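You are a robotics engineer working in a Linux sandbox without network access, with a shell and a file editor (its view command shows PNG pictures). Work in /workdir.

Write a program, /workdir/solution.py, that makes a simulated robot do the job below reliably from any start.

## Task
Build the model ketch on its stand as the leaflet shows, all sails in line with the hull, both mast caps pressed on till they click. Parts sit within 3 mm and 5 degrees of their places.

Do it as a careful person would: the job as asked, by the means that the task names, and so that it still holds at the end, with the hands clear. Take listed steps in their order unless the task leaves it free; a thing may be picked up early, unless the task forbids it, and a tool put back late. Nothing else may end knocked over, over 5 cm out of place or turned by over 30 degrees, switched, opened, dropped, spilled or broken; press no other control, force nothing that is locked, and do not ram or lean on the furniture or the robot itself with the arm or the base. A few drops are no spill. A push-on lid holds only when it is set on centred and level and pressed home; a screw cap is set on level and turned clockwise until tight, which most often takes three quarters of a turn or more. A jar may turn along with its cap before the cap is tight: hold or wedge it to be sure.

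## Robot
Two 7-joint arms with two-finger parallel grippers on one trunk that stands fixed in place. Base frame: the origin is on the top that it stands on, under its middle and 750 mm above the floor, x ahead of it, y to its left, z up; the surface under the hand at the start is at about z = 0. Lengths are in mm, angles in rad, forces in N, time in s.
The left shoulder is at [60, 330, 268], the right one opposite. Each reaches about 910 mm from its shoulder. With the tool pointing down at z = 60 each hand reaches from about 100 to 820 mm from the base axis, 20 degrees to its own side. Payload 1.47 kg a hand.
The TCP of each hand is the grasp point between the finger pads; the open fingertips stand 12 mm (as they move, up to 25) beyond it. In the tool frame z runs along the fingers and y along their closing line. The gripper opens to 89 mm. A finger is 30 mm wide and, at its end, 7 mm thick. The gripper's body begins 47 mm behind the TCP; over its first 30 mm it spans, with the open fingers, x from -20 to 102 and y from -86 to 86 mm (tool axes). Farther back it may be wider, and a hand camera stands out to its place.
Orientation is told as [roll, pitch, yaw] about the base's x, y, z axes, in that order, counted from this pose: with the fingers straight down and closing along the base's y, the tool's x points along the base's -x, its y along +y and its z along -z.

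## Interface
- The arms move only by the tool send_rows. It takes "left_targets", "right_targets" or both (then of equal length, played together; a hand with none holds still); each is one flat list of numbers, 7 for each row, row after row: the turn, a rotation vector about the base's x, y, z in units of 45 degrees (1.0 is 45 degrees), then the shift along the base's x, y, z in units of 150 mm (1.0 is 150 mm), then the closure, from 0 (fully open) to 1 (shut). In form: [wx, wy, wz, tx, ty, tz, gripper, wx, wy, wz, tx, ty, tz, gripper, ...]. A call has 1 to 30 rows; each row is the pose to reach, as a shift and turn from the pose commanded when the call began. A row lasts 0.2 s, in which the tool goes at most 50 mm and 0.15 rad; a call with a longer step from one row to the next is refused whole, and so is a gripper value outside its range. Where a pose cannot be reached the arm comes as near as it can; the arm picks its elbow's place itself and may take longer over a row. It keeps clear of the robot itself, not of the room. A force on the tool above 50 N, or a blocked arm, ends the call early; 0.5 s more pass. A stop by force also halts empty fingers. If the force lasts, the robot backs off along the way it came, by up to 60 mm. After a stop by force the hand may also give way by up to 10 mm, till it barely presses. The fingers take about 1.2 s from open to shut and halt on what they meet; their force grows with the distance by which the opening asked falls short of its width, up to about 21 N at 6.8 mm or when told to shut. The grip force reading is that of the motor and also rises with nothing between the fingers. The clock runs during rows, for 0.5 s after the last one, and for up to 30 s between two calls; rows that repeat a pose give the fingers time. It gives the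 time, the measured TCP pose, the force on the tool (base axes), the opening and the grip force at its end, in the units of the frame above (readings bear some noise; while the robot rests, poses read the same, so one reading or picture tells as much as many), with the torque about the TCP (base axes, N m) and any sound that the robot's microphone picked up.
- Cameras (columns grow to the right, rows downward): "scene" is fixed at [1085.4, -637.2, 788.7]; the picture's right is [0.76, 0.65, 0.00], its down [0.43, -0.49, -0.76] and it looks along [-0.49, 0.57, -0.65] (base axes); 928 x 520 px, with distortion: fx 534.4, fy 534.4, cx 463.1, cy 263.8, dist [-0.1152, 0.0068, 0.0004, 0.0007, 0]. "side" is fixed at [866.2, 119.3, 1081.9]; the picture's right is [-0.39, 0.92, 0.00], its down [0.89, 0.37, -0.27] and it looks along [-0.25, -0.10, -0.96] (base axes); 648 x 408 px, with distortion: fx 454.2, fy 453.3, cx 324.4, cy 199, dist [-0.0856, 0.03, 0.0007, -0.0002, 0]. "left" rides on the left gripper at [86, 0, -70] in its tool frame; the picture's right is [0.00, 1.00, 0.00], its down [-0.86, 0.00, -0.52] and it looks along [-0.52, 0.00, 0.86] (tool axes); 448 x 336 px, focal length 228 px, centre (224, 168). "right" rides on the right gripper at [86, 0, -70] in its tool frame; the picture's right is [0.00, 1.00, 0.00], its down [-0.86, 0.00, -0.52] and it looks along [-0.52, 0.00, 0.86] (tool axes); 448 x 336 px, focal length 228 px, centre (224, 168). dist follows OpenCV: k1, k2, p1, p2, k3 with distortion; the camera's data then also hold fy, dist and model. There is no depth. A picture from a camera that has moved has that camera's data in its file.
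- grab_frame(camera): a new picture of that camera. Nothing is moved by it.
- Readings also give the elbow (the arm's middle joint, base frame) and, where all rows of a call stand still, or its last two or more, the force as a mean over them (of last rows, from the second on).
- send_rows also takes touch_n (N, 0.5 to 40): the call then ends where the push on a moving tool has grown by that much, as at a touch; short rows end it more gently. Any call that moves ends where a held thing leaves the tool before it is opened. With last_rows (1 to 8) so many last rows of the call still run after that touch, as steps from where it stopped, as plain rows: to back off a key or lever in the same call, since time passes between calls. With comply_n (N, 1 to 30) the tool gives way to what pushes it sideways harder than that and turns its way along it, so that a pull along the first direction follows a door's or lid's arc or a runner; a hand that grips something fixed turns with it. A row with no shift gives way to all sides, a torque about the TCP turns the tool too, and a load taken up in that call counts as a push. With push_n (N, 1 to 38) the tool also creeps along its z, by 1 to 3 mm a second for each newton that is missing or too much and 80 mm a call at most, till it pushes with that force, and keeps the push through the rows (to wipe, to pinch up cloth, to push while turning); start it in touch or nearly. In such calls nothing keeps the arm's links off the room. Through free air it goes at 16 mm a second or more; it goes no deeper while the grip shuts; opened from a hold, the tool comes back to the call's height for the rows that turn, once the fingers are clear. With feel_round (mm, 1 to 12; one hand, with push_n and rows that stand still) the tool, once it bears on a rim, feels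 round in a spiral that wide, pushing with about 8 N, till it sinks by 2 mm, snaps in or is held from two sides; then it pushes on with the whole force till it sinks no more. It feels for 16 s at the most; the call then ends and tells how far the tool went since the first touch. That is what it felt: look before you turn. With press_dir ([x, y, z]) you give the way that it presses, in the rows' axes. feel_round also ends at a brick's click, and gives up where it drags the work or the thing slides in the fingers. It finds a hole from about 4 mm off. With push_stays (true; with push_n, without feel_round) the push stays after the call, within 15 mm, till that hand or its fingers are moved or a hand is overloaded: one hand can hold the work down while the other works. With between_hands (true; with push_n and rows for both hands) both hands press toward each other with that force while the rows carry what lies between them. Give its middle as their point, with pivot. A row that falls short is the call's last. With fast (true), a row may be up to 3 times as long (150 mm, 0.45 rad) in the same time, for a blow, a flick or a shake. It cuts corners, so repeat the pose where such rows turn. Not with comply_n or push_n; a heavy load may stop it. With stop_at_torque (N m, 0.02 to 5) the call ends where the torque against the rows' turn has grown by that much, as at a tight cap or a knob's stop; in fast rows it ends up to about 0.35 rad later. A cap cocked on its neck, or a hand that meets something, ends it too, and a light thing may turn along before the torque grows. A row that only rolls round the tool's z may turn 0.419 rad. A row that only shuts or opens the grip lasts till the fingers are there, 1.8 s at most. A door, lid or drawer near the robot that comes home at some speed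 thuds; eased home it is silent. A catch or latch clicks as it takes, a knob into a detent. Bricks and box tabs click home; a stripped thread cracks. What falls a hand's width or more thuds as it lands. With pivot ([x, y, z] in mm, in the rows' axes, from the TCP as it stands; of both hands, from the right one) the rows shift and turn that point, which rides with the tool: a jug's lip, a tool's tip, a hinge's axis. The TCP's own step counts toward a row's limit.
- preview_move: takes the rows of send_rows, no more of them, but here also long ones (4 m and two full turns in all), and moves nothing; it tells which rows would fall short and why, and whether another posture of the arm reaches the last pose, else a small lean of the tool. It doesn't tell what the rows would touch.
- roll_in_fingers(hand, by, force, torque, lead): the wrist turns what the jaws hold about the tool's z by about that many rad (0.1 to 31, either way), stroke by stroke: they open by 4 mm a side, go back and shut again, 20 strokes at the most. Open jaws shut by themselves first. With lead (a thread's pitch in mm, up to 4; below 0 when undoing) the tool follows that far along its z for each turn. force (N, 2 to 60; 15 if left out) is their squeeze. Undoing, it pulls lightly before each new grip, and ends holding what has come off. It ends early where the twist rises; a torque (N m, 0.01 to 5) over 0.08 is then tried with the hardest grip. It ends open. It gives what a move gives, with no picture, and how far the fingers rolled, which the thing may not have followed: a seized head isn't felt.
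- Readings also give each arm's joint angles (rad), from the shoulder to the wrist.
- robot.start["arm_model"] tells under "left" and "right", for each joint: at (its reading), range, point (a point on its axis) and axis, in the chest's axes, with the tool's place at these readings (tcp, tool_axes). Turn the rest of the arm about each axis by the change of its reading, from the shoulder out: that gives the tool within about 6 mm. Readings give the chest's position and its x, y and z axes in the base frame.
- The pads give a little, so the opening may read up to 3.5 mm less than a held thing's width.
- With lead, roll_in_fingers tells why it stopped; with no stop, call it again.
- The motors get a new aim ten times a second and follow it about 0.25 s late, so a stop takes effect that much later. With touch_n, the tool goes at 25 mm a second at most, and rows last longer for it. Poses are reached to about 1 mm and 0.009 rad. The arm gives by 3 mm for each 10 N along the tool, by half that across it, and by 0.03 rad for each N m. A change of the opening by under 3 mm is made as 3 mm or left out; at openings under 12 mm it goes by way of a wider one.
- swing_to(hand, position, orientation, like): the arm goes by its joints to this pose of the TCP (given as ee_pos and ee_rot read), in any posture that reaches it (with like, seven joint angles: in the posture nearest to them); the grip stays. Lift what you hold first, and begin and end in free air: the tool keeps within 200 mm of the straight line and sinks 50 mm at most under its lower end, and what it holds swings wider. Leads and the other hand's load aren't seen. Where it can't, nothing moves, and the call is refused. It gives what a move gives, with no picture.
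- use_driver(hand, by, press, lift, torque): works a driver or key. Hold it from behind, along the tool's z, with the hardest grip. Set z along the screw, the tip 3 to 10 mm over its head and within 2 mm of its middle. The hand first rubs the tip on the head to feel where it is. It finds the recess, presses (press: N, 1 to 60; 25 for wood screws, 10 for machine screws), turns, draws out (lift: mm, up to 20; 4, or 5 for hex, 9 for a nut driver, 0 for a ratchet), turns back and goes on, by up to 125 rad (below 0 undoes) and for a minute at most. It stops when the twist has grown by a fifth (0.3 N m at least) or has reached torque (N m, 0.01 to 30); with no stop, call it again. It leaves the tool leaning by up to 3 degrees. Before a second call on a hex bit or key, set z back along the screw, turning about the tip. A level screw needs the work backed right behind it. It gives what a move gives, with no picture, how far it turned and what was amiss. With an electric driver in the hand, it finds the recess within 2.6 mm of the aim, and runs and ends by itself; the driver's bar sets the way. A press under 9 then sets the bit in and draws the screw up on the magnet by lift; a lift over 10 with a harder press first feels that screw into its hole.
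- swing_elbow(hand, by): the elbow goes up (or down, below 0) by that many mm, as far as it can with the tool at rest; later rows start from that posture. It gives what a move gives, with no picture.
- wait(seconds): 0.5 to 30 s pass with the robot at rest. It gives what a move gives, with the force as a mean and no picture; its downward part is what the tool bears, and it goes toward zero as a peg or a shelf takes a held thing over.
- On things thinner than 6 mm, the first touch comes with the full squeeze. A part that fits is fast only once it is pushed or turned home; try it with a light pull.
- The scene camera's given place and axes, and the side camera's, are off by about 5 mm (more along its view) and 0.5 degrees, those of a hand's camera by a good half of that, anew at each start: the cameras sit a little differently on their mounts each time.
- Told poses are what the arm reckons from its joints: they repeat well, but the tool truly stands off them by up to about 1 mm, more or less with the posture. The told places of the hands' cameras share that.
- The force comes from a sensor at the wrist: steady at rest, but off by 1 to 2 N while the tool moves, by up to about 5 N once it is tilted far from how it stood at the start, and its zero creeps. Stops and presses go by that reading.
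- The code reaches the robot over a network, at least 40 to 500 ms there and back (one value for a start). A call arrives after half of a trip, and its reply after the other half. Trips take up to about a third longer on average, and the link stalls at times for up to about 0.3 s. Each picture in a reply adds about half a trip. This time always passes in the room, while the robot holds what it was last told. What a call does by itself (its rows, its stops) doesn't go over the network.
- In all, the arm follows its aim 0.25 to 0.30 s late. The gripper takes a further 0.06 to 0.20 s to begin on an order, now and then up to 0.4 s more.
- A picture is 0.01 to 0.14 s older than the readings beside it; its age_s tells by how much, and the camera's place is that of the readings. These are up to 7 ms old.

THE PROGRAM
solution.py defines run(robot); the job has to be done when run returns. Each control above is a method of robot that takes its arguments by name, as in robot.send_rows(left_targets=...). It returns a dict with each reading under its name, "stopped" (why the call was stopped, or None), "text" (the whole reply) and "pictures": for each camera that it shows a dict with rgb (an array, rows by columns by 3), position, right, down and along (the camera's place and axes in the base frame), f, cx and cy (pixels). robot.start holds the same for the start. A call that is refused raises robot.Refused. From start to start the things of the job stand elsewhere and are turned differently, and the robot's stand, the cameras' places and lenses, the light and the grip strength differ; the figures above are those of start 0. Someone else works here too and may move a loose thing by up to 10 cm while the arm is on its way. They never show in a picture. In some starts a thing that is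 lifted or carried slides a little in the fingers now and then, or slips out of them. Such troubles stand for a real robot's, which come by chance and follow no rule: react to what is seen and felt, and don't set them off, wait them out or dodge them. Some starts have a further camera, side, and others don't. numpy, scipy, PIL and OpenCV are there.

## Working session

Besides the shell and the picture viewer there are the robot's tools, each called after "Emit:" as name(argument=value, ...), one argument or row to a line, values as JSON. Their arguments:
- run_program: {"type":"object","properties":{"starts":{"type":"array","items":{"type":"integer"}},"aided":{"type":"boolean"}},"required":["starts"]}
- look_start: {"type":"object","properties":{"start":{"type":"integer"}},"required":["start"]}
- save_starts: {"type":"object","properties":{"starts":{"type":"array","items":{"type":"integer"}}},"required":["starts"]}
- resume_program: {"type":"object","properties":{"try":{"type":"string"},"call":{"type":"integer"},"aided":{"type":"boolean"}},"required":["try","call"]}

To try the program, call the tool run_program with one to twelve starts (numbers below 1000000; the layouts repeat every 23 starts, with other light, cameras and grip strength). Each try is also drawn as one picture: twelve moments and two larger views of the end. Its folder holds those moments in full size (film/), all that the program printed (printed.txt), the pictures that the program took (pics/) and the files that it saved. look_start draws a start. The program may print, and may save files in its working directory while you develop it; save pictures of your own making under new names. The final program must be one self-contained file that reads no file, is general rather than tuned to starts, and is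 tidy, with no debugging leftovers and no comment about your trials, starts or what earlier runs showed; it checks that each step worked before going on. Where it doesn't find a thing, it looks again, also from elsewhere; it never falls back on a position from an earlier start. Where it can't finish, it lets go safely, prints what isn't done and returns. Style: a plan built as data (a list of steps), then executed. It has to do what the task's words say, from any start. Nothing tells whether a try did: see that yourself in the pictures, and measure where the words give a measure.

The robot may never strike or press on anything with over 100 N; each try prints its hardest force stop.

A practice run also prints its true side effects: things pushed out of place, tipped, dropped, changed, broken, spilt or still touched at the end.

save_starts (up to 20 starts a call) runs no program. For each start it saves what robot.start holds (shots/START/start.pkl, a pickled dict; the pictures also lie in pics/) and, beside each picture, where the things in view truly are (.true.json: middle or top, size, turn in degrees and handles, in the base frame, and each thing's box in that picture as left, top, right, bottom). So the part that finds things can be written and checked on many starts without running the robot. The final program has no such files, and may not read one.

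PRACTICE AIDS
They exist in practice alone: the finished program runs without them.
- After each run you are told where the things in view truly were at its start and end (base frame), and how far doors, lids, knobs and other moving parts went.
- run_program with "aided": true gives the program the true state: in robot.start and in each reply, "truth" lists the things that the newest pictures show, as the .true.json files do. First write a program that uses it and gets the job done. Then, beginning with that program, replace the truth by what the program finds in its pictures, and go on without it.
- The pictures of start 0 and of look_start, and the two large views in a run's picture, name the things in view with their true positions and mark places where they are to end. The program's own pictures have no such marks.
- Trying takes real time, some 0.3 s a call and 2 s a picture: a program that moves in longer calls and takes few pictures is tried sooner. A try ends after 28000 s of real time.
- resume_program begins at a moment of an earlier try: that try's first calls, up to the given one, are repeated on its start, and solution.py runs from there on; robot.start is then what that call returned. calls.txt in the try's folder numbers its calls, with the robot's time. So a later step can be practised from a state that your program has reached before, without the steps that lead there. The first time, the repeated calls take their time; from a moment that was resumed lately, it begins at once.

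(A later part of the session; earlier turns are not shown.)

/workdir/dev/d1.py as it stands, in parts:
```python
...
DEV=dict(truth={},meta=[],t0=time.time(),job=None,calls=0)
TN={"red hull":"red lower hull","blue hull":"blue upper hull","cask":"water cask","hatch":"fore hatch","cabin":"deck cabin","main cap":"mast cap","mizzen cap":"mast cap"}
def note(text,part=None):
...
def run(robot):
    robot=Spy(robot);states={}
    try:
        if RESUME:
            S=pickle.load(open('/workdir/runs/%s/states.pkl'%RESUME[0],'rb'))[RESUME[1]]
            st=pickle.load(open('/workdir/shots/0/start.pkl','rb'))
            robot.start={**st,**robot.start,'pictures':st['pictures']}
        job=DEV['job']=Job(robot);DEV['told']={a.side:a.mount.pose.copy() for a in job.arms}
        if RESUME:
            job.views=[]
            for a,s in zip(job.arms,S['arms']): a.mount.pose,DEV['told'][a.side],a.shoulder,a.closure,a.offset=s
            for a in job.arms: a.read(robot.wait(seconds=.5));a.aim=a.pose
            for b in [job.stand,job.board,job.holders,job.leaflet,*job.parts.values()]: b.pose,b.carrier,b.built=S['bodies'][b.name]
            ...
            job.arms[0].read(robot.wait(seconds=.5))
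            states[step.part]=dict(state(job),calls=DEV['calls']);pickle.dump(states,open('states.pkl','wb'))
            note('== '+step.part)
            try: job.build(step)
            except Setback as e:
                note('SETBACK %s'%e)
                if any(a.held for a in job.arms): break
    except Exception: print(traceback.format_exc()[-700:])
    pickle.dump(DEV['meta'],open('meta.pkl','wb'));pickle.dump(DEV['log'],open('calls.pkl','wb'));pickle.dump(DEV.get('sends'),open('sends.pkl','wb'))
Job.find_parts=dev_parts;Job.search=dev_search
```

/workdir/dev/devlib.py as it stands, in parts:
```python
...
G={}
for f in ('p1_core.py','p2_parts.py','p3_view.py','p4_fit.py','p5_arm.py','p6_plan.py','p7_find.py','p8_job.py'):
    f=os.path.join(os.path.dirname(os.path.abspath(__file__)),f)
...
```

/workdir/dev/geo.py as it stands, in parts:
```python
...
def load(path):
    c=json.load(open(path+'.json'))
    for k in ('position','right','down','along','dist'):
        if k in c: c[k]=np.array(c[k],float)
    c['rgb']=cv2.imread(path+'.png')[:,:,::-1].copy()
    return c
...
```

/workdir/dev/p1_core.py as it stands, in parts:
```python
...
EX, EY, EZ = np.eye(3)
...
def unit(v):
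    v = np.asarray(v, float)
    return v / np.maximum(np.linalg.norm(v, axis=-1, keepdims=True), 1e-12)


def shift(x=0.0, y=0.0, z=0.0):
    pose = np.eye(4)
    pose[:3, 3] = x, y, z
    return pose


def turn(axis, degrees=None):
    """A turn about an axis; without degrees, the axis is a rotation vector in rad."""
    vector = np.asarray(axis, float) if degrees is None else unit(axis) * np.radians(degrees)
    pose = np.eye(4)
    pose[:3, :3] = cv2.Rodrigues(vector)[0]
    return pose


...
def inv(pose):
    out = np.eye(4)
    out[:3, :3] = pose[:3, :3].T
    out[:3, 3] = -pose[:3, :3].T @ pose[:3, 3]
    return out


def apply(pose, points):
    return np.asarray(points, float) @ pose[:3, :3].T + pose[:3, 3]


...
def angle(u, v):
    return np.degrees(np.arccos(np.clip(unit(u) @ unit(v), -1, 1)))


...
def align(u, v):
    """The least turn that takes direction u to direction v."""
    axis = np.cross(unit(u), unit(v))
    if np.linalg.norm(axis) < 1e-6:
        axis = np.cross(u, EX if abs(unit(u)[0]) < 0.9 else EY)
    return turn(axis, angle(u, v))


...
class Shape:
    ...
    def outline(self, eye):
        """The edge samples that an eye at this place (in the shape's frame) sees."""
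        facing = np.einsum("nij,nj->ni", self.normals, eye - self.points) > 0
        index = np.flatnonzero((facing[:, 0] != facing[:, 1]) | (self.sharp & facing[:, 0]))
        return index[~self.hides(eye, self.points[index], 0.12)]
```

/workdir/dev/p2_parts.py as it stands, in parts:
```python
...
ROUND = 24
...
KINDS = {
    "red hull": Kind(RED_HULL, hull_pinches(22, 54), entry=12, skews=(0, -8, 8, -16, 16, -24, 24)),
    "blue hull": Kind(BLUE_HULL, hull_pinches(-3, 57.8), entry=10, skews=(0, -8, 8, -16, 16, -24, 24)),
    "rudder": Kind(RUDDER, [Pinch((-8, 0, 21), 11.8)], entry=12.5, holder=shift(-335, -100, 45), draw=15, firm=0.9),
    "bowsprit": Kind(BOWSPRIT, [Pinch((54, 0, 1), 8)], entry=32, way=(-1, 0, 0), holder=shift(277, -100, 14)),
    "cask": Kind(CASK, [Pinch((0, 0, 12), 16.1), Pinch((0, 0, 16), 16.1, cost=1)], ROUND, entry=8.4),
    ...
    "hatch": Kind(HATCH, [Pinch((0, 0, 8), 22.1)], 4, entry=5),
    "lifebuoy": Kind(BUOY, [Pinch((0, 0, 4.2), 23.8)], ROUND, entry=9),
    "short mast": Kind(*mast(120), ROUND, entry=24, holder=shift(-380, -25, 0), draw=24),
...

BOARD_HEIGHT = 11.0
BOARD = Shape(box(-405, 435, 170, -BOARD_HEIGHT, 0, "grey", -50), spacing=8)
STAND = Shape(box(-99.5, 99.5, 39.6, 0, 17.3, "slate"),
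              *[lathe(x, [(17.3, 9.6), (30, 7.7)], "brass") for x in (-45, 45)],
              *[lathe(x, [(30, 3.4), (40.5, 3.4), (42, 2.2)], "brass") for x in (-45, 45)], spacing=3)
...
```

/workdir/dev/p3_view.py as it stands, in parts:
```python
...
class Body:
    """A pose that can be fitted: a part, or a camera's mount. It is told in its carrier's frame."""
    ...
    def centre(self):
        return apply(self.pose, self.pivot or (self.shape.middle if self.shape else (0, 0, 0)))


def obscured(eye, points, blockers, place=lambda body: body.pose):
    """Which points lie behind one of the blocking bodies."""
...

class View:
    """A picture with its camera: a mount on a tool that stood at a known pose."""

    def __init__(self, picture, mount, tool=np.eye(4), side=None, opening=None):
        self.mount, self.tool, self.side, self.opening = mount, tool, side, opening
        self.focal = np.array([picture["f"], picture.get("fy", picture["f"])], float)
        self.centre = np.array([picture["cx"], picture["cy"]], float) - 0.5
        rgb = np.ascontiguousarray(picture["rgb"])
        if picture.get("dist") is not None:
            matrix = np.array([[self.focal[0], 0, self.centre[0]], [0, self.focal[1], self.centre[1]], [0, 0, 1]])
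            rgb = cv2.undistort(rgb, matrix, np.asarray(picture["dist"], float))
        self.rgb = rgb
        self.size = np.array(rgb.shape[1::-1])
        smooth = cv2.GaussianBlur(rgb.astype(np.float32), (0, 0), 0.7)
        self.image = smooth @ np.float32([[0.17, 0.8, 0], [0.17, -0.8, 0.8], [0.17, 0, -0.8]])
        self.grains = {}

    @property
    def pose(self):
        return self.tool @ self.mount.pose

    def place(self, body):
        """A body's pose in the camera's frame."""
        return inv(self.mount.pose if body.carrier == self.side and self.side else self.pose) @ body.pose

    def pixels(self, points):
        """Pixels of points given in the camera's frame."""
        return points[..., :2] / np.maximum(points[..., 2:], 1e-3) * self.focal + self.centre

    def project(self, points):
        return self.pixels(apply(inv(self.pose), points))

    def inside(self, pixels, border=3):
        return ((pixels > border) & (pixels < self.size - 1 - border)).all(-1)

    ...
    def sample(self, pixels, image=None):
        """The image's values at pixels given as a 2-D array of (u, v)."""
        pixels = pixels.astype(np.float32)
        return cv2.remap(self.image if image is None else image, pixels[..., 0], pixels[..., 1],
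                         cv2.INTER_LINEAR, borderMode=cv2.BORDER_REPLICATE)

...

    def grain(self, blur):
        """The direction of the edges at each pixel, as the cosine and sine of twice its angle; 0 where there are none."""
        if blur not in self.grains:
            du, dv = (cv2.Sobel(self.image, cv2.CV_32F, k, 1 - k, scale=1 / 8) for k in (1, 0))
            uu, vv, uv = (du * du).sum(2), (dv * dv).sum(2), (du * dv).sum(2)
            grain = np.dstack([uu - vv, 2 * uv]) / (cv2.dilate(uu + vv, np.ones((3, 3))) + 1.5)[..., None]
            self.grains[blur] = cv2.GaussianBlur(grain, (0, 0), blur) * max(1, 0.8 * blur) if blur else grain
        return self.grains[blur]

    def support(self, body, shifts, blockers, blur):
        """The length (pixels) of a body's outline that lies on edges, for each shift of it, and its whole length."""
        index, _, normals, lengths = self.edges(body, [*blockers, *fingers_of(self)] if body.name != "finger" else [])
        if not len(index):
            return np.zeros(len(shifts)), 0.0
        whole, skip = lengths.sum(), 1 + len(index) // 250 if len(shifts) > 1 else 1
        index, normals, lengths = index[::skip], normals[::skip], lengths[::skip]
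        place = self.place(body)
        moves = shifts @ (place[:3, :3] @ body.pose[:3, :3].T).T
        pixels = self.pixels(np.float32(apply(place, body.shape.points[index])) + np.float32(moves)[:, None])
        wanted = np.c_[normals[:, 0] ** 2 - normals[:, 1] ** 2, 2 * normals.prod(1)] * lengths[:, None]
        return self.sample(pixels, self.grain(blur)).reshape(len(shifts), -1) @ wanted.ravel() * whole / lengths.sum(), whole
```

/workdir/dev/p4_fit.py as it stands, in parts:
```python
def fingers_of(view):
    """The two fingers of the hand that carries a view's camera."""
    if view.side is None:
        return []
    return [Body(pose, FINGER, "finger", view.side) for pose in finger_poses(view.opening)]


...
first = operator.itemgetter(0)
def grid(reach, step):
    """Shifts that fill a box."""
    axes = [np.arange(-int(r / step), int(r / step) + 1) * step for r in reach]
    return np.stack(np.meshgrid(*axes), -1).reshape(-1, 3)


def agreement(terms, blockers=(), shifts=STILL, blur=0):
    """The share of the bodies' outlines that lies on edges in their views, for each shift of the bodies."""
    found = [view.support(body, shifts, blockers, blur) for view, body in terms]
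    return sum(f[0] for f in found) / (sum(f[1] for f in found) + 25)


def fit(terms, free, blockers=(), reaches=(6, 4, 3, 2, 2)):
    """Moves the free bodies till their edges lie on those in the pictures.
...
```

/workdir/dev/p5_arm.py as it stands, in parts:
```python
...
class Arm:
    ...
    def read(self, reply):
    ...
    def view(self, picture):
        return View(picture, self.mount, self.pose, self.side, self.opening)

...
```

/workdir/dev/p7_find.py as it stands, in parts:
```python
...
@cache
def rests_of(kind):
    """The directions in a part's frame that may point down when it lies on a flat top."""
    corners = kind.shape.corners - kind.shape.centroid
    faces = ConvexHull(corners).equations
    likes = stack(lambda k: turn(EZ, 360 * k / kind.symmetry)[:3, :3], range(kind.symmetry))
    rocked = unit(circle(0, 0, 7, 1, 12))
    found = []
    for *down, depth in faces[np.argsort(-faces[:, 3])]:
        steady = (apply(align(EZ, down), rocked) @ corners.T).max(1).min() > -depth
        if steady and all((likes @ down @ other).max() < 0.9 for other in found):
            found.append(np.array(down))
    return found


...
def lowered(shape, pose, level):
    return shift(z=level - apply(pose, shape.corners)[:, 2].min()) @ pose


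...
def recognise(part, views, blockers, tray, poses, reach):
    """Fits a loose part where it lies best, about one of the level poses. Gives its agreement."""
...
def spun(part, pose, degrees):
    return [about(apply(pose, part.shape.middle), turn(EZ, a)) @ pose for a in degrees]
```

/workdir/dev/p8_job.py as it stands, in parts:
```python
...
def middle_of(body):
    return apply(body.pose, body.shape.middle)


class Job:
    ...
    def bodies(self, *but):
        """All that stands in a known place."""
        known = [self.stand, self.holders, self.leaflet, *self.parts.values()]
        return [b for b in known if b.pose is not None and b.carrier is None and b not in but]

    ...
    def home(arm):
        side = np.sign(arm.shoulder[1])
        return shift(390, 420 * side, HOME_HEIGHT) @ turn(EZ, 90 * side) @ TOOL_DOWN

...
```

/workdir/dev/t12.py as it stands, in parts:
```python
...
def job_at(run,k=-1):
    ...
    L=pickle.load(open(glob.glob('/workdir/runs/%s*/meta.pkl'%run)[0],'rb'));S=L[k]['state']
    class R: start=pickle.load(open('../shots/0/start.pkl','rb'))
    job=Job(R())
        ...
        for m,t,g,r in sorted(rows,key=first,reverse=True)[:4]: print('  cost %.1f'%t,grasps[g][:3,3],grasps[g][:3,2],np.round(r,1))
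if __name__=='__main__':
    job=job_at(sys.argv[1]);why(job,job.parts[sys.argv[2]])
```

View /workdir/v/a.png

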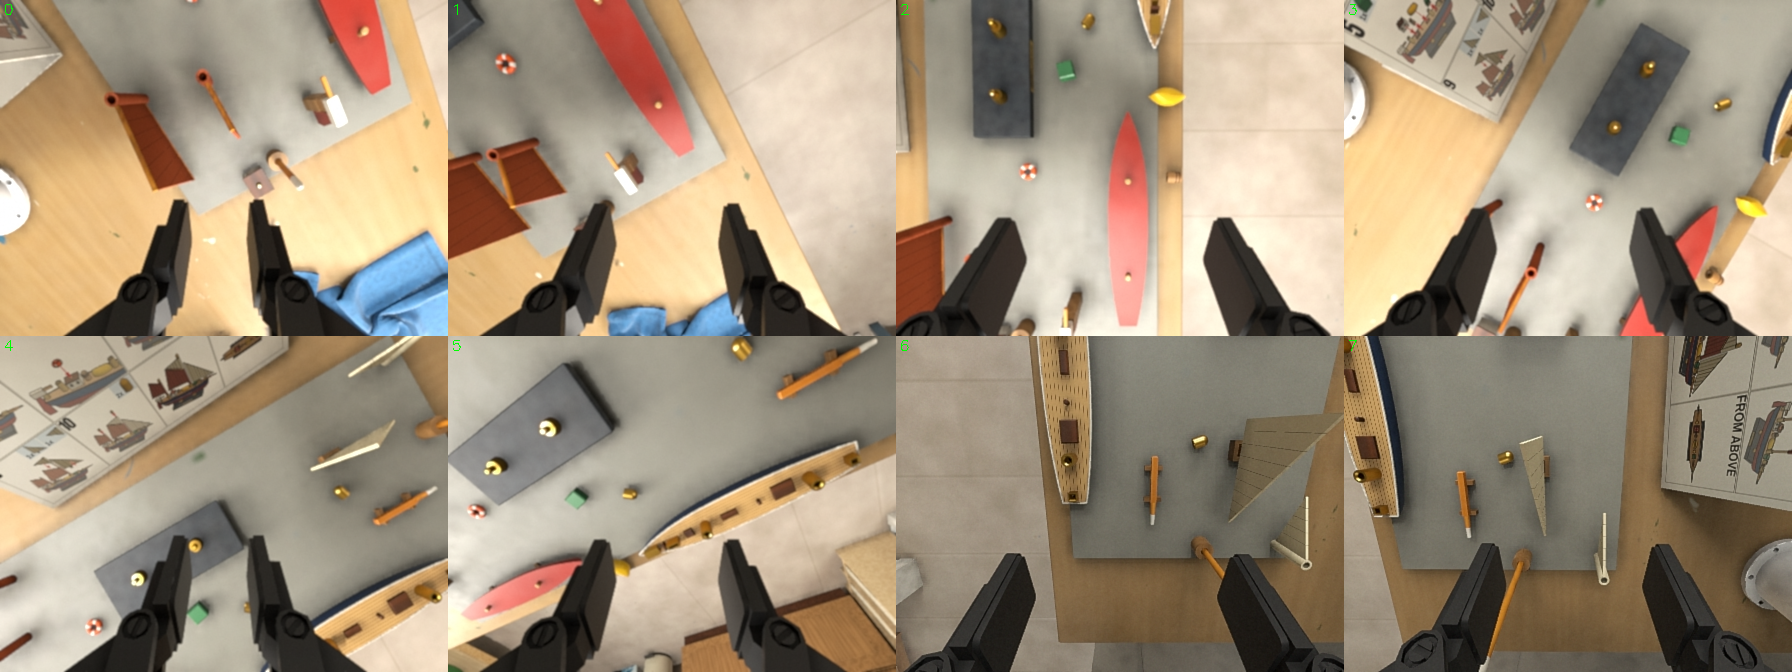

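```bash
cd /workdir/dev; cat > t15.py <<'E'
from devlib import *
exec(open('d1.py').read())
import glob,time
def job_of(run):
    "job after get_ready with all views under the final calibration"
    d=glob.glob('/workdir/runs/%s/'%run)[0]
    L=pickle.load(open(d+'meta.pkl','rb'))
    class R: start=pickle.load(open('../shots/0/start.pkl','rb'))
    job=Job(R());job.views=[]
    st=pickle.load(open(d+'states.pkl','rb')) if os.path.exists(d+'states.pkl') else None
    S=L[-1]['state']
    for a,s in zip(job.arms,S['arms']): a.mount.pose=s[0].copy();a.pose=a.aim=job.home(a)
    for b in [job.stand,job.board,job.holders,job.leaflet,*job.parts.values()]: b.pose,b.carrier,b.built=S['bodies'][b.name]
    for e in L:
        cam=dict(e['cam']);cam['rgb']=cv2.imdecode(cam['rgb'],1);a=job.arms[('left','right').index(e['side'])]
        job.views.append(View(cam,a.mount,e['tool'],e['side'],e['open']))
    a=job.arms[1];views=[v for v in job.views if v.side==a.side];stand=Body(job.stand.pose,STAND)
    fit([(v,b) for v in views for b in [stand,*fingers_of(v)]],{stand:(2,2,1,.1,.1,.5),a.mount:(1,1,1,.35,.35,.35)},job.bodies(job.stand),(5,4,3,2,2))
    DEV['truth']=L[-1]['truth'];DEV['job']=job
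    return job
def silhouette(view,body):
    m=np.zeros(view.size[::-1],np.uint8);P=view.place(body)
    for s in body.shape.solids:
        c=apply(P,s.corners);c=c[c[:,2]>15]
        if len(c)>2: cv2.fillConvexPoly(m,cv2.convexHull(np.int32(view.pixels(c).clip(-2000,2000)*8)),1,shift=3)
    return m>0
STARTS=(0,1,2,3,5,6,8,10,11,12,15,19)
if __name__=='__main__':
  out={}
  for s in STARTS:
    job=job_of('025_start%d'%s);known=job.bodies();row=[]
    for n in ('red hull','blue hull','cask','hatch','dinghy','cabin','lifebuoy','main cap'):
        p=job.parts[n];t=DEV['truth'][TN.get(n,n)];c=np.array(t['centre'])
        vs=[v for v in job.views if v.inside(v.project(c),10) and (c-v.pose[:3,3])@v.pose[:3,2]>0]
        vs=sorted(vs,key=lambda v:np.linalg.norm(v.pose[:3,3]-c))[:4]
        if 'hull' in n: poses=[shift(*c)@turn(EZ,t['yaw']+a)@shift(*-p.shape.middle) for a in (-1,0,1)]
        else: poses=[shift(*c)@turn(EZ,a)@align(r,-EZ)@shift(*-p.shape.middle) for r in rests_of(p.kind) for a in range(0,360,20)]
        sc=recognise(p,vs,known,job.board.pose,poses,4)
        row.append('%s %.2f/%.0f'%(n[:4],sc,np.linalg.norm(middle_of(p)-c)))
        out[s,n]=p.pose
    print(s,*row,flush=True)
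  pickle.dump(out,open('poses.pkl','wb'))
  for n,k in KINDS.items(): print(n,[r.round(1).tolist() for r in rests_of(k)])
E
time python t15.py
```

```text
0 red  0.86/2 blue 0.57/1 cask 0.66/0 hatc 0.60/0 ding 0.71/1 cabi 0.41/1 life 0.57/0 main 0.49/1
1 red  0.86/1 blue 0.58/1 cask 0.67/1 hatc 0.60/1 ding 0.64/0 cabi 0.57/1 life 0.55/1 main 0.44/1
2 red  0.74/1 blue 0.56/1 cask 0.63/1 hatc 0.52/0 ding 0.68/1 cabi 0.57/1 life 0.39/0 main 0.41/2
3 red  0.85/1 blue 0.55/1 cask 0.54/0 hatc 0.66/2 ding 0.76/1 cabi 0.46/1 life 0.56/1 main 0.50/1
5 red  0.84/3 blue 0.52/1 cask 0.52/2 hatc 0.56/0 ding 0.62/1 cabi 0.28/1 life 0.44/0 main 0.60/1
6 red  0.79/2 blue 0.52/1 cask 0.37/0 hatc 0.61/2 ding 0.58/2 cabi 0.39/11 life 0.51/1 main 0.48/1
8 red  0.84/2 blue 0.53/1 cask 0.64/0 hatc 0.69/1 ding 0.66/1 cabi 0.51/1 life 0.44/1 main 0.58/1
10 red  0.86/2 blue 0.53/1 cask 0.61/0 hatc 0.64/1 ding 0.42/3 cabi 0.50/1 life 0.54/0 main 0.46/2
11 red  0.82/2 blue 0.59/1 cask 0.64/1 hatc 0.61/1 ding 0.63/1 cabi 0.46/1 life 0.29/1 main 0.52/2
12 red  0.87/1 blue 0.58/1 cask 0.65/0 hatc 0.67/1 ding 0.66/1 cabi 0.55/0 life 0.47/1 main 0.59/1
15 red  0.85/2 blue 0.48/2 cask 0.56/0 hatc 0.49/1 ding 0.69/1 cabi 0.49/1 life 0.50/1 main 0.38/3
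19 red  0.87/1 blue 0.56/1 cask 0.53/0 hatc 0.54/1 ding 0.70/1 cabi 0.36/1 life 0.47/1 main 0.39/2
red hull [[-0.0, 0.0, -1.0], [-0.0, -0.7, -0.7], [-0.0, 0.7, -0.7], [0.0, 0.4, 0.9], [-0.0, -0.4, 0.9]]
blue hull [[0.0, 0.0, -1.0], [-0.0, 1.0, -0.1], [-0.0, -1.0, -0.1], [0.0, 0.7, 0.7], [-0.0, -0.7, 0.7], [0.0, 0.0, 1.0]]
rudder [[0.0, 1.0, -0.1], [-0.0, -1.0, -0.1], [-1.0, 0.0, 0.2], [-0.0, -0.0, 1.0], [0.8, 0.1, -0.6]]
bowsprit [[-0.0, 1.0, -0.0], [0.0, -0.0, -1.0], [-0.0, -1.0, -0.0], [-0.0, 0.0, 1.0]]
cask [[0.7, -0.7, 0.0], [0.0, 0.0, -1.0], [-0.0, -0.0, 1.0]]
cabin [[-0.0, -0.0, -1.0], [-0.0, 1.0, -0.0], [0.0, -0.6, 0.8], [0.5, -0.0, 0.9], [-0.0, 0.0, 1.0], [-1.0, 0.0, -0.0]]
dinghy [[-0.0, -0.0, -1.0], [0.0, -0.4, 0.9], [-0.0, 0.9, 0.5], [0.0, 1.0, -0.0]]
hatch [[-0.0, -0.0, -1.0], [0.0, 0.0, 1.0], [0.0, -1.0, 0.0]]
lifebuoy [[0.0, -0.0, -1.0], [-0.0, 0.0, 1.0]]
short mast [[1.0, -0.2, 0.0]]
long mast [[-0.9, -0.5, -0.0]]
small sail [[-0.1, -1.0, 0.0], [-0.1, 1.0, -0.0], [1.0, -0.2, -0.0], [-0.2, 0.0, -1.0]]
large sail [[-0.0, -1.0, 0.0], [-0.0, 1.0, -0.0], [-0.1, 0.2, -1.0]]
topsail [[-0.1, 1.0, -0.0], [-0.1, -1.0, 0.0], [1.0, -0.2, 0.0], [-0.5, -0.2, -0.9], [-0.5, 0.2, -0.9]]
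foresail [[0.0, -1.0, -0.0], [-0.0, 1.0, -0.0]]
cap [[-0.5, -0.9, 0.0], [0.0, 0.0, -1.0], [0.0, -0.0, 1.0]]
real	0m54.939s
user	0m55.056s
sys	0m0.076s
```

```bash
cd /workdir/dev; cat > t16.py <<'E'
from t15 import *
P=pickle.load(open('poses.pkl','rb'));ST={}
def white(job,v):
    pts=apply(job.board.pose,grid((400,150,0),20)+(15,-50,0));px=v.project(pts)
    ok=v.inside(px)&((pts-v.pose[:3,3])@v.pose[:3,2]>30)
    m=np.zeros(v.size[::-1],bool)
    for b in job.bodies()+fingers_of(v): m|=silhouette(v,b)
    px=px[ok].astype(int);px=px[~m[px[:,1],px[:,0]]]
    return np.median(v.rgb[px[:,1],px[:,0]],0),len(px),m
for s in STARTS:
    job=job_of('025_start%d'%s);ws=[]
    for k,v in enumerate(job.views):
        w,n,m=white(job,v);ws.append(w)
        for name in ('red hull','blue hull','cask','hatch','dinghy','cabin','lifebuoy','main cap'):
            p=job.parts[name];b=Body(P[s,name],p.shape);sil=silhouette(v,b)&~m
            if sil.sum()>60 and v.inside(v.project(middle_of(b)),10) and angle(v.pose[:3,3]-middle_of(b),EZ)<40:
                ST.setdefault(name,[]).append(np.log(v.rgb[sil].mean(0)/w))
        pts=apply(job.board.pose,grid((400,0,0),20)+(15,-235,-11));px=v.project(pts);px=px[v.inside(px)].astype(int);px=px[~m[px[:,1],px[:,0]]]
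        if len(px)>5: ST.setdefault('table',[]).append(np.log(np.median(v.rgb[px[:,1],px[:,0]],0)/w))
    print(s,np.array(ws)[[0,2,4,6,7,8,12]].astype(int).tolist())
M=np.array([[1/3,1/3,1/3],[1,-1,0],[.5,.5,-1]])
for n,a in ST.items():
    a=np.array(a)@M.T;print(n,len(a),np.median(a,0),a.std(0),a.min(0),a.max(0))
E
time python t16.py
```

```text
0 [[107, 91, 80], [102, 90, 79], [103, 96, 83], [136, 119, 102], [133, 118, 100], [125, 110, 95], [106, 99, 88]]
1 [[129, 119, 115], [123, 117, 113], [124, 124, 118], [145, 143, 130], [127, 125, 115], [123, 123, 114], [150, 150, 146]]
2 [[159, 141, 128], [148, 127, 116], [133, 128, 115], [135, 136, 124], [148, 151, 139], [141, 138, 127], [167, 160, 146]]
3 [[142, 123, 107], [115, 104, 91], [118, 109, 95], [161, 153, 136], [133, 127, 112], [145, 138, 123], [131, 122, 109]]
5 [[156, 131, 116], [148, 124, 103], [137, 127, 112], [147, 135, 109], [129, 117, 102], [147, 134, 117], [136, 124, 110]]
6 [[177, 163, 149], [194, 166, 153], [159, 154, 138], [115, 112, 99], [122, 118, 105], [107, 104, 93], [195, 186, 168]]
8 [[163, 139, 116], [147, 137, 113], [136, 130, 106], [127, 114, 93], [144, 130, 106], [127, 113, 92], [149, 141, 117]]
10 [[132, 115, 102], [120, 106, 97], [113, 108, 95], [125, 124, 113], [120, 118, 109], [135, 132, 122], [110, 104, 93]]
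11 [[149, 139, 131], [136, 137, 128], [136, 138, 125], [123, 125, 115], [128, 129, 118], [129, 128, 120], [135, 139, 130]]
12 [[154, 140, 123], [147, 136, 120], [125, 121, 105], [138, 133, 113], [125, 120, 104], [124, 119, 106], [152, 145, 127]]
15 [[150, 143, 137], [131, 128, 122], [132, 134, 128], [153, 153, 146], [133, 134, 126], [128, 128, 123], [139, 139, 135]]
19 [[159, 142, 126], [143, 127, 112], [145, 139, 123], [127, 125, 113], [122, 119, 105], [127, 125, 112], [161, 153, 139]]
red hull 44 [-0.29  0.74  0.42] [0.17 0.15 0.11] [-0.46  0.36  0.13] [0.16 0.9  0.55]
cask 62 [-0.32  0.21  0.38] [0.13 0.04 0.09] [-0.71  0.11  0.12] [-0.09  0.29  0.48]
hatch 73 [-0.41 -0.48  0.03] [0.14 0.08 0.03] [-0.75 -0.63 -0.08] [-0.09 -0.24  0.14]
cabin 36 [-0.29  0.14  0.13] [0.16 0.04 0.06] [-0.63  0.02  0.03] [0.05 0.24 0.27]
table 156 [-0.08  0.19  0.38] [0.21 0.16 0.14] [-1.12 -0.22 -0.45] [0.21 0.77 0.79]
lifebuoy 60 [-0.03  0.39  0.34] [0.11 0.07 0.07] [-0.26  0.12  0.15] [0.34 0.48 0.5 ]
main cap 50 [-0.38  0.18  0.68] [0.13 0.05 0.14] [-0.68  0.07  0.34] [-0.11  0.28  0.94]
blue hull 35 [-0.08  0.18  0.35] [0.1  0.01 0.04] [-0.33  0.14  0.23] [0.06 0.21 0.4 ]
dinghy 50 [-0.11  0.16  1.04] [0.13 0.05 0.14] [-0.62 -0.02  0.71] [0.16 0.22 1.28]
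real	0m4.730s
user	0m4.860s
sys	0m0.072s
```

```bash
cd /workdir/dev; cat > t17.py <<'E'
from t15 import *
P=pickle.load(open('poses.pkl','rb'));ST={}
M=np.array([[1/3,1/3,1/3],[1,-1,0],[.5,.5,-1]])
def white(job,v):
    pts=apply(job.board.pose,grid((400,150,0),20)+(15,-50,0));px=v.project(pts)
    ok=v.inside(px)&((pts-v.pose[:3,3])@v.pose[:3,2]>30)
    m=np.zeros(v.size[::-1],bool)
    for b in job.bodies()+fingers_of(v): m|=silhouette(v,b)
    px=px[ok].astype(int);px=px[~m[px[:,1],px[:,0]]]
    return np.median(np.log(v.rgb[px[:,1],px[:,0]]+8.)@M.T,0),len(px),m
for s in STARTS:
    job=job_of('025_start%d'%s);ws=[]
    for k,v in enumerate(job.views):
        w,n,m=white(job,v);ws.append(w);T=np.log(v.rgb+8.)@M.T-w
        for name,p in job.parts.items():
            if name=='mizzen cap': continue
            b=Body(P[s,name],p.shape) if p.kind.holder is None else p
            sil=silhouette(v,b)
            for o in job.bodies(p)+fingers_of(v): sil&=~silhouette(v,o)
            if sil.sum()>60 and v.inside(v.project(middle_of(b)),10) and (angle(v.pose[:3,3]-middle_of(b),EZ)<40 or p.kind.holder is not None):
                ST.setdefault(name,[]).append(T[sil].mean(0))
    if s in (0,6): print(np.array(ws).T)
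for n,a in ST.items():
    a=np.array(a);print(n,len(a),np.median(a,0),a.std(0),np.percentile(a,5,0),np.percentile(a,95,0))
E
time python t17.py
```

```text
[[4.58 4.61 4.6  4.64 4.61 4.63 4.84 4.82 4.77 4.9  4.96 4.82 4.65 4.61 4.81 4.62]
 [0.07 0.07 0.06 0.06 0.06 0.06 0.11 0.11 0.11 0.11 0.1  0.11 0.06 0.06 0.06 0.06]
 [0.15 0.15 0.15 0.14 0.15 0.15 0.2  0.19 0.19 0.18 0.16 0.19 0.14 0.14 0.13 0.15]]
[[5.13 4.99 5.19 5.18 5.06 5.15 4.76 4.81 4.69 4.81 4.99 4.72 5.24 5.11 5.03 5.38]
 [0.04 0.04 0.03 0.03 0.03 0.03 0.02 0.02 0.02 0.02 0.02 0.02 0.03 0.03 0.03 0.02]
 [0.12 0.12 0.11 0.11 0.11 0.1  0.12 0.12 0.11 0.1  0.08 0.12 0.11 0.11 0.12 0.09]]
red hull 44 [-0.27  0.76  0.43] [0.15 0.13 0.1 ] [-0.38  0.49  0.23] [0.06 0.85 0.51]
rudder 40 [0.1  0.1  0.07] [0.17 0.08 0.09] [-0.09  0.01 -0.01] [0.38 0.21 0.24]
cask 62 [-0.34  0.22  0.37] [0.12 0.03 0.07] [-0.59  0.16  0.23] [-0.19  0.25  0.43]
hatch 73 [-0.42 -0.43  0.04] [0.13 0.06 0.02] [-0.6  -0.48  0.02] [-0.2  -0.29  0.08]
cabin 36 [-0.29  0.18  0.15] [0.16 0.05 0.08] [-0.58  0.12  0.08] [-0.07  0.27  0.29]
short mast 30 [-0.21  0.23  0.31] [0.23 0.05 0.12] [-0.58  0.16  0.21] [0.04 0.28 0.52]
small sail 68 [-0.66  0.52  0.65] [0.19 0.13 0.2 ] [-0.95  0.27  0.26] [-0.4   0.66  0.82]
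large sail 47 [-0.84  0.6   0.75] [0.11 0.08 0.12] [-0.96  0.49  0.56] [-0.65  0.72  0.87]
lifebuoy 60 [-0.13  0.43  0.43] [0.11 0.05 0.09] [-0.29  0.33  0.29] [0.1  0.5  0.55]
main cap 50 [-0.43  0.2   0.69] [0.1  0.03 0.1 ] [-0.57  0.16  0.56] [-0.24  0.24  0.85]
blue hull 35 [-0.16  0.19  0.38] [0.12 0.02 0.05] [-0.38  0.16  0.32] [-0.03  0.22  0.46]
bowsprit 54 [-0.18  0.32  0.64] [0.11 0.03 0.09] [-0.4   0.28  0.46] [-0.06  0.37  0.75]
dinghy 50 [-0.15  0.18  1.02] [0.12 0.03 0.11] [-0.29  0.12  0.83] [0.04 0.2  1.16]
topsail 29 [-0.    0.07  0.17] [0.13 0.02 0.03] [-0.2   0.04  0.11] [0.18 0.09 0.21]
foresail 49 [-0.04  0.07  0.17] [0.13 0.02 0.03] [-0.21  0.04  0.12] [0.14 0.09 0.21]
long mast 23 [-0.13  0.26  0.67] [0.17 0.06 0.14] [-0.43  0.23  0.53] [0.07 0.38 0.93]
real	0m8.244s
user	0m8.357s
sys	0m0.088s
```

```bash
cd /workdir/dev; python - <<'E'
import re
s=open('p3_view.py').read()
s=s.replace('''class View:
    """A picture with its camera''','''def grain_of(image):
    """The direction of the edges at each pixel, as the cosine and sine of twice its angle; 0 where there are none."""
    du, dv = (cv2.Sobel(image, cv2.CV_32F, k, 1 - k, scale=1 / 8) for k in (1, 0))
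    uu, vv, uv = (du * du).sum(2), (dv * dv).sum(2), (du * dv).sum(2)
    return np.dstack([uu - vv, 2 * uv]) / (cv2.dilate(uu + vv, np.ones((3, 3))) + 1.5)[..., None]


def grain_across(normals):
    return np.c_[normals[:, 0] ** 2 - normals[:, 1] ** 2, 2 * normals[:, 0] * normals[:, 1]]


def paint(mask, outlines):
    for pixels in outlines:
        if len(pixels) > 2:
            cv2.fillConvexPoly(mask, cv2.convexHull(np.int32(pixels.clip(-2000, 2000) * 8)), 1, shift=3)
    return mask


class View:
    """A picture with its camera''')
a=s.index('    def grain(self, blur):');b=s.index('    def support(')
s=s[:a]+'''    def grain(self, blur):
        if blur not in self.grains:
            grain = grain_of(self.image)
            self.grains[blur] = cv2.GaussianBlur(grain, (0, 0), blur) * max(1, 0.8 * blur) if blur else grain
        return self.grains[blur]

    def cover(self, bodies):
        """The pixels that bodies cover, as ones."""
        solids = [apply(self.place(body), solid.corners) for body in bodies for solid in body.shape.solids]
        return paint(np.zeros(self.size[::-1], np.float32), [self.pixels(corners[corners[:, 2] > 15]) for corners in solids])

    def tints(self):
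        """Each pixel's brightness, redness and yellowness, as logarithms and counted from the board's grey."""
        return np.float32(np.log(self.rgb + 8.0) @ [[1 / 3, 1, 0.5], [1 / 3, -1, 0.5], [1 / 3, 0, -1]] - self.grey)

    def balance(self, tray, bodies, otherwise):
        """Reads the board's grey, if enough of the board shows."""
        pixels = self.project(apply(tray, grid((400, 150, 0), 12) + BOARD.middle * (1, 1, 0)))
        u, v = pixels[self.inside(pixels)].astype(int).T
        free = self.cover([*bodies, *fingers_of(self)])[v, u] == 0
        self.grey = self.grey + np.median(self.tints()[v[free], u[free]], 0) if free.sum() > 30 else otherwise

'''+s[b:]
s=s.replace("        self.grains = {}\n","        self.grains, self.grey = {}, np.zeros(3)\n")
s=s.replace("wanted = np.c_[normals[:, 0] ** 2 - normals[:, 1] ** 2, 2 * normals.prod(1)] * lengths[:, None]","wanted = grain_across(normals) * lengths[:, None]")
open('p3_view.py','w').write(s)

s=open('p2_parts.py').read()
s=s.replace('''BOARD_HEIGHT = 11.0''','''TINTS = {  # brightness, redness and yellowness, as logarithms and counted from the board's grey
    "red hull": (-0.2, 0.7, 0.4), "blue hull": (-0.16, 0.19, 0.38), "rudder": (0, 0.2, 0.25), "bowsprit": (-0.18, 0.32, 0.64),
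    "cask": (-0.34, 0.22, 0.37), "cabin": (-0.3, 0.19, 0.17), "dinghy": (-0.15, 0.18, 1.02), "hatch": (-0.42, -0.42, 0.04),
    "lifebuoy": (-0.13, 0.42, 0.42), "short mast": (-0.15, 0.28, 0.55), "long mast": (-0.15, 0.28, 0.6),
    "small sail": (-0.5, 0.55, 0.6), "large sail": (-0.5, 0.55, 0.6), "topsail": (0.2, 0.07, 0.15), "foresail": (0.2, 0.07, 0.15),
    "cap": (-0.42, 0.2, 0.7),
}
for name, tint in TINTS.items():
    KINDS[name].tint = np.array(tint)

BOARD_HEIGHT = 11.0''')
open('p2_parts.py','w').write(s)

s=open('p7_find.py').read()
s+='''

def strangeness(kind, tints):
    """How much tints speak against a part, on the scale of agreements."""
    spread = np.array([0.25, 0.05, 0.09]) + np.abs(kind.tint) * (0, 0.15, 0.1)
    return 0.03 * (((tints - kind.tint) / spread) ** 2).sum(-1).clip(max=20)


def tint_of(body, views, blockers):
    seen = [view.tints()[view.cover([body]) > view.cover([*blockers, *fingers_of(view)])] for view in views]
    return np.concatenate([*seen, np.zeros((1, 3))]).mean(0)


class Chart:
    """The table as views show it from above, less what known bodies cover."""
    PITCH = 2.0

    def __init__(self, views, known, centre, reach):
        self.spots = apply(centre, grid((*reach, 0), self.PITCH)).reshape(2 * int(reach[1] / self.PITCH) + 1, -1, 3)
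        self.axes = centre[:3, :2]
        self.layers = [(view, view.tints(), 1 - cv2.dilate(view.cover([*known, *fingers_of(view)]), np.ones((5, 5)))) for view in views]
        self.levels = {}

    def level(self, z):
        """The grain and the tints at a height."""
        if z not in self.levels:
            spots, total, weight = self.spots * (1, 1, 0) + EZ * z, 0, 0.02
            for view, tints, free in self.layers:
                pixels, rays = view.project(spots), view.pose[:3, 3] - spots
                steepness = unit(rays)[..., 2] ** 8 * (300 / rays[..., 2]) ** 2
                share = np.float32(view.sample(pixels, free) * view.inside(pixels) * steepness)[..., None]
                grain = cv2.GaussianBlur(grain_of(view.sample(pixels)), (0, 0), 0.8)
                total, weight = total + np.dstack([grain, view.sample(pixels, tints)]) * share, weight + share
            self.levels[z] = cv2.split(total / weight)
        return self.levels[z]

    def match(self, kind, pose):
        """How well the chart shows a part that lies like this, for each spot under its middle."""
        shape, half = kind.shape, int(kind.shape.radius / self.PITCH) + 2
        middle = apply(pose, shape.middle)

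        def pixels(points):
            return (apply(pose, points) - middle) @ self.axes / self.PITCH + half

        index = shape.outline(apply(inv(pose), middle + 400 * EZ))
        tangents = shape.tangents[index] @ pose[:3, :3].T @ self.axes
        lengths = np.linalg.norm(tangents, axis=1) * shape.lengths[index]
        edges = np.zeros((2 * half + 1, 2 * half + 1, 2), np.float32)
        np.add.at(edges, tuple(pixels(shape.points[index]).round().astype(int).T[::-1]),
                  -grain_across(unit(tangents)) * lengths[:, None] / (lengths.sum() + 20))
        face = paint(np.zeros(edges.shape[:2], np.float32), [pixels(solid.corners) for solid in shape.solids])
        layers = self.level(4 * round(np.average(apply(pose, shape.points[index])[:, 2], weights=lengths) / 4))
        found = [cv2.filter2D(layer, -1, kernel, borderType=cv2.BORDER_CONSTANT)
                 for layer, kernel in zip(layers, [*cv2.split(edges), *[face / face.sum()] * 3])]
        return found[0] + found[1] - 0.5 * strangeness(kind, np.dstack(found[2:]))

    def guesses(self, kind, count):
        """The likeliest poses of a part that lies on the board or the table."""
        shape = kind.shape
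        poses = [lowered(shape, turn(EZ, a) @ align(rest, -EZ), level) for rest in rests_of(kind, count > 0) for level in (0, BOARD_HEIGHT)
                 for a in yaws_of(kind, rest)]
        best, which = np.full(self.spots.shape[:2], -np.inf), np.zeros(self.spots.shape[:2], int)
        for k, pose in enumerate(poses):
            scores = self.match(kind, pose)
            which[scores > best] = k
            best = np.maximum(best, scores)
        peaks = np.argwhere(best == cv2.dilate(best, np.ones((11, 11))))
        peaks = peaks[np.argsort(-best[tuple(peaks.T)])[:count]]
        return [(best[v, u], shift(*(self.spots[v, u] - apply(poses[which[v, u]], shape.middle))[:2]) @ poses[which[v, u]]) for v, u in peaks]


def yaws_of(kind, rest):
    """Headings close enough to each other to find a part that lies on a rest."""
    span = 360 / kind.symmetry if abs(rest[2]) > 0.99 else 360
    return np.arange(0, span, min(20, 330 / kind.shape.radius))
'''
s=s.replace("def rests_of(kind):","def rests_of(kind, x=0):")
open('p7_find.py','w').write(s)
s=open('t15.py').read()
s=s.replace("    DEV['truth']=L[-1]","    for v in job.views: v.balance(job.board.pose,job.bodies(),np.array([4.8,.05,.12]))\n    DEV['truth']=L[-1]")
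open('t15.py','w').write(s)
E
cat > t18.py <<'E'
from t15 import *
for s in map(int,sys.argv[1:]):
    job=job_of('025_start%d'%s);t0=time.time();print('start',s)
    for n in ('red hull','blue hull','dinghy','hatch','lifebuoy','main cap','mizzen cap','cabin','cask'):
        p=job.parts[n];t=DEV['truth'][TN.get(n,n)];c=np.array(t['centre']);t0=time.time()
        ch=Chart(job.views,job.bodies(),job.board.pose@shift(0,-70),(560,220))
        g=ch.guesses(p.kind,4)
        print('  %-10s %.1fs'%(n,time.time()-t0),*['%.2f/%.0f'%(a,np.linalg.norm(apply(b,p.shape.middle)-c)) for a,b in g],flush=True)
        p.pose=g[0][1] if 'cap' in n else min((b for a,b in g),key=lambda b:np.linalg.norm(apply(b,p.shape.middle)-c))
E
python t18.py 6
```

```text
start 6Traceback (most recent call last):
  File "/workdir/dev/t18.py", line 7, in <module>
    g=ch.guesses(p.kind,4)
  File "/workdir/dev/p7_find.py", line 137, in guesses
    scores = self.match(kind, pose)
  File "/workdir/dev/p7_find.py", line 125, in match
    layers = self.level(4 * round(np.average(apply(pose, shape.points[index])[:, 2], weights=lengths) / 4))
                                  ~~~~~~~~~~^^^^^^^^^^^^^^^^^^^^^^^^^^^^^^^^^^^^^^^^^^^^^^^^^^^^^^^^^
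    raise ZeroDivisionError(
        "Weights sum to zero, can't be normalized")
ZeroDivisionError: Weights sum to zero, can't be normalized
```

```bash
cd /workdir/dev; python - <<'E'
s=open('p7_find.py').read()
s=s.replace("def rests_of(kind, x=0):","def rests_of(kind):")
s=s.replace("    def guesses(self, kind, count):","    def guesses(self, kind, rests, count):")
s=s.replace("for rest in rests_of(kind, count > 0) for level","for rest in rests for level")
s=s.replace("lengths = np.linalg.norm(tangents, axis=1) * shape.lengths[index]\n","lengths = np.linalg.norm(tangents, axis=1) * shape.lengths[index]\n        if lengths.sum() < 20:\n            return np.full(self.spots.shape[:2], -np.inf)\n")
open('p7_find.py','w').write(s)
E
sed -i 's/ch.guesses(p.kind,4)/ch.guesses(p.kind,[r for r in rests_of(p.kind) if r[2]<-.99 or p.kind.symmetry==ROUND and r[2]<.9],4)/' t18.py; python t18.py 6
```

```text
start 6
  red hull   9.9s 0.55/1 0.47/21 0.28/405 0.16/107
  blue hull  12.0s 0.32/12 0.24/33 0.23/27 0.22/58
  dinghy     1.5s 0.36/6 0.12/46 0.11/41 0.11/68
  hatch      0.9s 0.33/1 0.05/228 -0.03/212 -0.03/325
  lifebuoy   0.7s 0.22/214 0.14/2 0.13/233 0.11/410
  main cap   2.2s 0.30/1 0.26/211 0.19/245 0.10/169
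  mizzen cap 2.1s 0.26/211 0.19/245 0.10/169 0.09/307
  cabin      1.4s 0.29/12 0.23/348 0.21/359 0.18/323
  cask       2.1s 0.28/10 0.21/13 0.15/71 0.15/28
```

```bash
cd /workdir/dev; python - <<'E'
s=open('p7_find.py').read()
s=s.replace('''    PITCH = 2.0

    def __init__(self, views, known, centre, reach):
        self.spots = apply(centre, grid((*reach, 0), self.PITCH)).reshape(2 * int(reach[1] / self.PITCH) + 1, -1, 3)
        self.axes = centre[:3, :2]
''','''
    def __init__(self, views, known, centre, reach, pitch):
        self.spots = apply(centre, grid((*reach, 0), pitch)).reshape(2 * int(reach[1] / pitch) + 1, -1, 3)
        self.axes, self.pitch = centre[:3, :2], pitch
''').replace("self.PITCH","self.pitch")
s=s.replace("for a in yaws_of(kind, rest)]","for a in np.arange(0, 360 / kind.symmetry if abs(rest[2]) > 0.99 else 360, min(20, 130 * self.pitch / shape.radius))]")
s=s[:s.index("def yaws_of")]
s+='''def facing(views, point, count):
    """The views that show a point best."""
    showing = [view for view in views if view.inside(view.project(point), 12)
               and not obscured(view.pose[:3, 3], point[None], fingers_of(view), lambda finger: view.tool @ finger.pose)[0]]
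    return sorted(showing, key=lambda view: np.linalg.norm(view.pose[:3, 3] - point) / unit(view.pose[:3, 3] - point)[2])[:count]


def likeness(part, views, blockers):
    """How much the views speak for a part's being where it is believed to be."""
    return agreement([(view, part) for view in views], blockers)[0] - strangeness(part.kind, tint_of(part, views, blockers))


def candidates(part, views, known, tray, centre, reach, rests):
    """The places round a centre where a part may lie, with their likenesses, the best first."""
    kind, found = part.kind, []
    large = kind.shape.radius > 40
    for _, guess in Chart(views, known, centre, reach, 3.5 if large else 2).guesses(kind, rests, 3 if large else 6):
        middle = apply(guess, kind.shape.middle)
        shown = facing(views, middle, 4)
        if shown:
            poses = spun(part, guess, (-2, 0, 2, 178, 180, 182)) if large else postures(part, middle, rests, 20)
            recognise(part, shown, known, tray, poses, 14 if large else 9)
            found.append((likeness(part, shown, known), part.pose))
    return sorted(found, key=first, reverse=True)


def postures(part, middle, rests, step):
    """The ways in which a part may lie with its middle at a point."""
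    return [shift(*middle) @ turn(EZ, a) @ align(rest, -EZ) @ shift(*-part.shape.middle) for rest in rests
            for a in np.arange(0, 360 / part.kind.symmetry if abs(rest[2]) > 0.99 else 360, step)]
'''
s=s.replace('''        poses = [lowered(shape, turn(EZ, a) @ align(rest, -EZ), level) for rest in rests for level in (0, BOARD_HEIGHT)
                 for a in np.arange(0, 360 / kind.symmetry if abs(rest[2]) > 0.99 else 360, min(20, 130 * self.pitch / shape.radius))]
''','''        poses = [lowered(shape, pose, level) for level in (0, BOARD_HEIGHT)
                 for pose in postures(kind, np.zeros(3), rests, min(20, 130 * self.pitch / shape.radius))]
''').replace("def postures(part, middle","def postures(kind, middle").replace("postures(part, middle, rests, 20)","postures(kind, middle, rests, 20)").replace('''shift(*-part.shape.middle) for rest in rests
            for a in np.arange(0, 360 / part.kind.symmetry''','''shift(*-kind.shape.middle) for rest in rests
            for a in np.arange(0, 360 / kind.symmetry''')
open('p7_find.py','w').write(s)
E
cat > t18.py <<'E'
from t15 import *
for s in map(int,sys.argv[1:]):
    job=job_of('025_start%d'%s);t0=time.time();row=[]
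    for n in ('red hull','blue hull','dinghy','hatch','lifebuoy','main cap','mizzen cap','cabin','cask'):
        p=job.parts[n];t=DEV['truth'][TN.get(n,n)];c=np.array(t['centre'])
        g=candidates(p,job.views,job.bodies(),job.board.pose,job.board.pose@shift(0,-70),(560,220),[r for r in rests_of(p.kind) if r[2]<-.99 or p.kind.symmetry==ROUND and r[2]<.9])
        o=[a for a,b in g if np.linalg.norm(apply(b,p.shape.middle)-apply(g[0][1],p.shape.middle))>15]+[-1]
        row.append('%s %.2f/%.0f (%.2f)'%(n[:4],g[0][0],np.linalg.norm(apply(g[0][1],p.shape.middle)-c),o[0]))
        p.pose=g[0][1]
    print(s,*row,'%.0fs'%(time.time()-t0),flush=True)
E
export OMP_NUM_THREADS=1; (python t18.py 0 1 2 3 5 6 & python t18.py 8 10 11 12 15 19; wait)
```

```text
0 red  0.86/2 (0.08) blue 0.56/1 (0.28) ding 0.65/1 (0.02) hatc 0.60/1 (-0.32) life 0.51/0 (0.07) main 0.44/1 (0.32) mizz 0.32/55 (0.24) cabi 0.41/1 (0.08) cask 0.63/1 (0.13) 43s
8 red  0.85/1 (0.17) blue 0.53/1 (0.23) ding 0.65/1 (-0.13) hatc 0.65/0 (-0.24) life 0.43/1 (0.05) main 0.58/1 (0.50) mizz 0.50/287 (0.08) cabi 0.55/1 (0.16) cask 0.63/0 (0.13) 46s
1 red  0.86/1 (0.19) blue 0.58/1 (0.35) ding 0.73/1 (-0.04) hatc 0.56/1 (-0.28) life 0.54/1 (0.10) main 0.41/1 (0.35) mizz 0.35/228 (0.20) cabi 0.53/0 (0.16) cask 0.66/1 (0.12) 43s
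10 red  0.86/2 (0.17) blue 0.50/1 (0.26) ding 0.44/3 (-0.12) hatc 0.54/1 (-0.30) life 0.54/1 (0.19) main 0.47/423 (0.46) mizz 0.46/2 (0.32) cabi 0.50/1 (0.08) cask 0.59/1 (0.24) 41s
2 red  0.71/1 (0.24) blue 0.55/1 (0.29) ding 0.60/1 (-0.07) hatc 0.49/1 (-0.30) life 0.39/0 (-0.04) main 0.39/2 (0.31) mizz 0.31/131 (0.22) cabi 0.55/1 (0.12) cask 0.58/0 (0.22) 34s
11 red  0.82/2 (0.18) blue 0.59/1 (0.28) ding 0.64/2 (-0.05) hatc 0.57/0 (-0.19) life 0.31/1 (0.10) main 0.60/33 (0.49) mizz 0.49/2 (0.23) cabi 0.52/1 (0.11) cask 0.61/1 (0.22) 37s
3 red  0.85/1 (0.20) blue 0.54/1 (0.23) ding 0.74/1 (-0.15) hatc 0.65/0 (-0.35) life 0.55/1 (0.13) main 0.49/1 (0.43) mizz 0.43/109 (0.33) cabi 0.49/1 (0.07) cask 0.56/0 (0.18) 32s
12 red  0.87/1 (0.15) blue 0.58/1 (0.31) ding 0.70/1 (0.06) hatc 0.65/0 (-0.32) life 0.44/0 (0.05) main 0.49/204 (0.48) mizz 0.48/0 (0.25) cabi 0.51/0 (0.11) cask 0.64/0 (0.14) 38s
5 red  0.84/3 (0.03) blue 0.51/1 (0.17) ding 0.66/1 (-0.14) hatc 0.54/1 (-0.19) life 0.46/0 (0.11) main 0.52/110 (0.47) mizz 0.47/1 (0.23) cabi 0.07/703 (0.06) cask 0.53/1 (0.06) 37s
15 red  0.85/2 (0.12) blue 0.42/3 (0.16) ding 0.66/1 (0.06) hatc 0.46/1 (-0.28) life 0.49/1 (0.06) main 0.48/256 (0.30) mizz 0.30/3 (0.19) cabi 0.48/1 (0.11) cask 0.55/0 (0.26) 34s
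6 red  0.81/3 (0.16) blue 0.50/1 (0.32) ding 0.59/2 (-0.15) hatc 0.54/2 (-0.30) life 0.50/1 (0.11) main 0.54/1 (0.43) mizz 0.43/212 (0.15) cabi 0.26/2 (0.18) cask 0.32/1 (0.17) 39s
19 red  0.87/1 (0.19) blue 0.48/3 (0.28) ding 0.70/1 (-0.16) hatc 0.53/0 (-0.34) life 0.49/1 (0.09) main 0.48/153 (0.42) mizz 0.42/2 (0.34) cabi 0.36/1 (0.13) cask 0.65/1 (0.18) 39s
```

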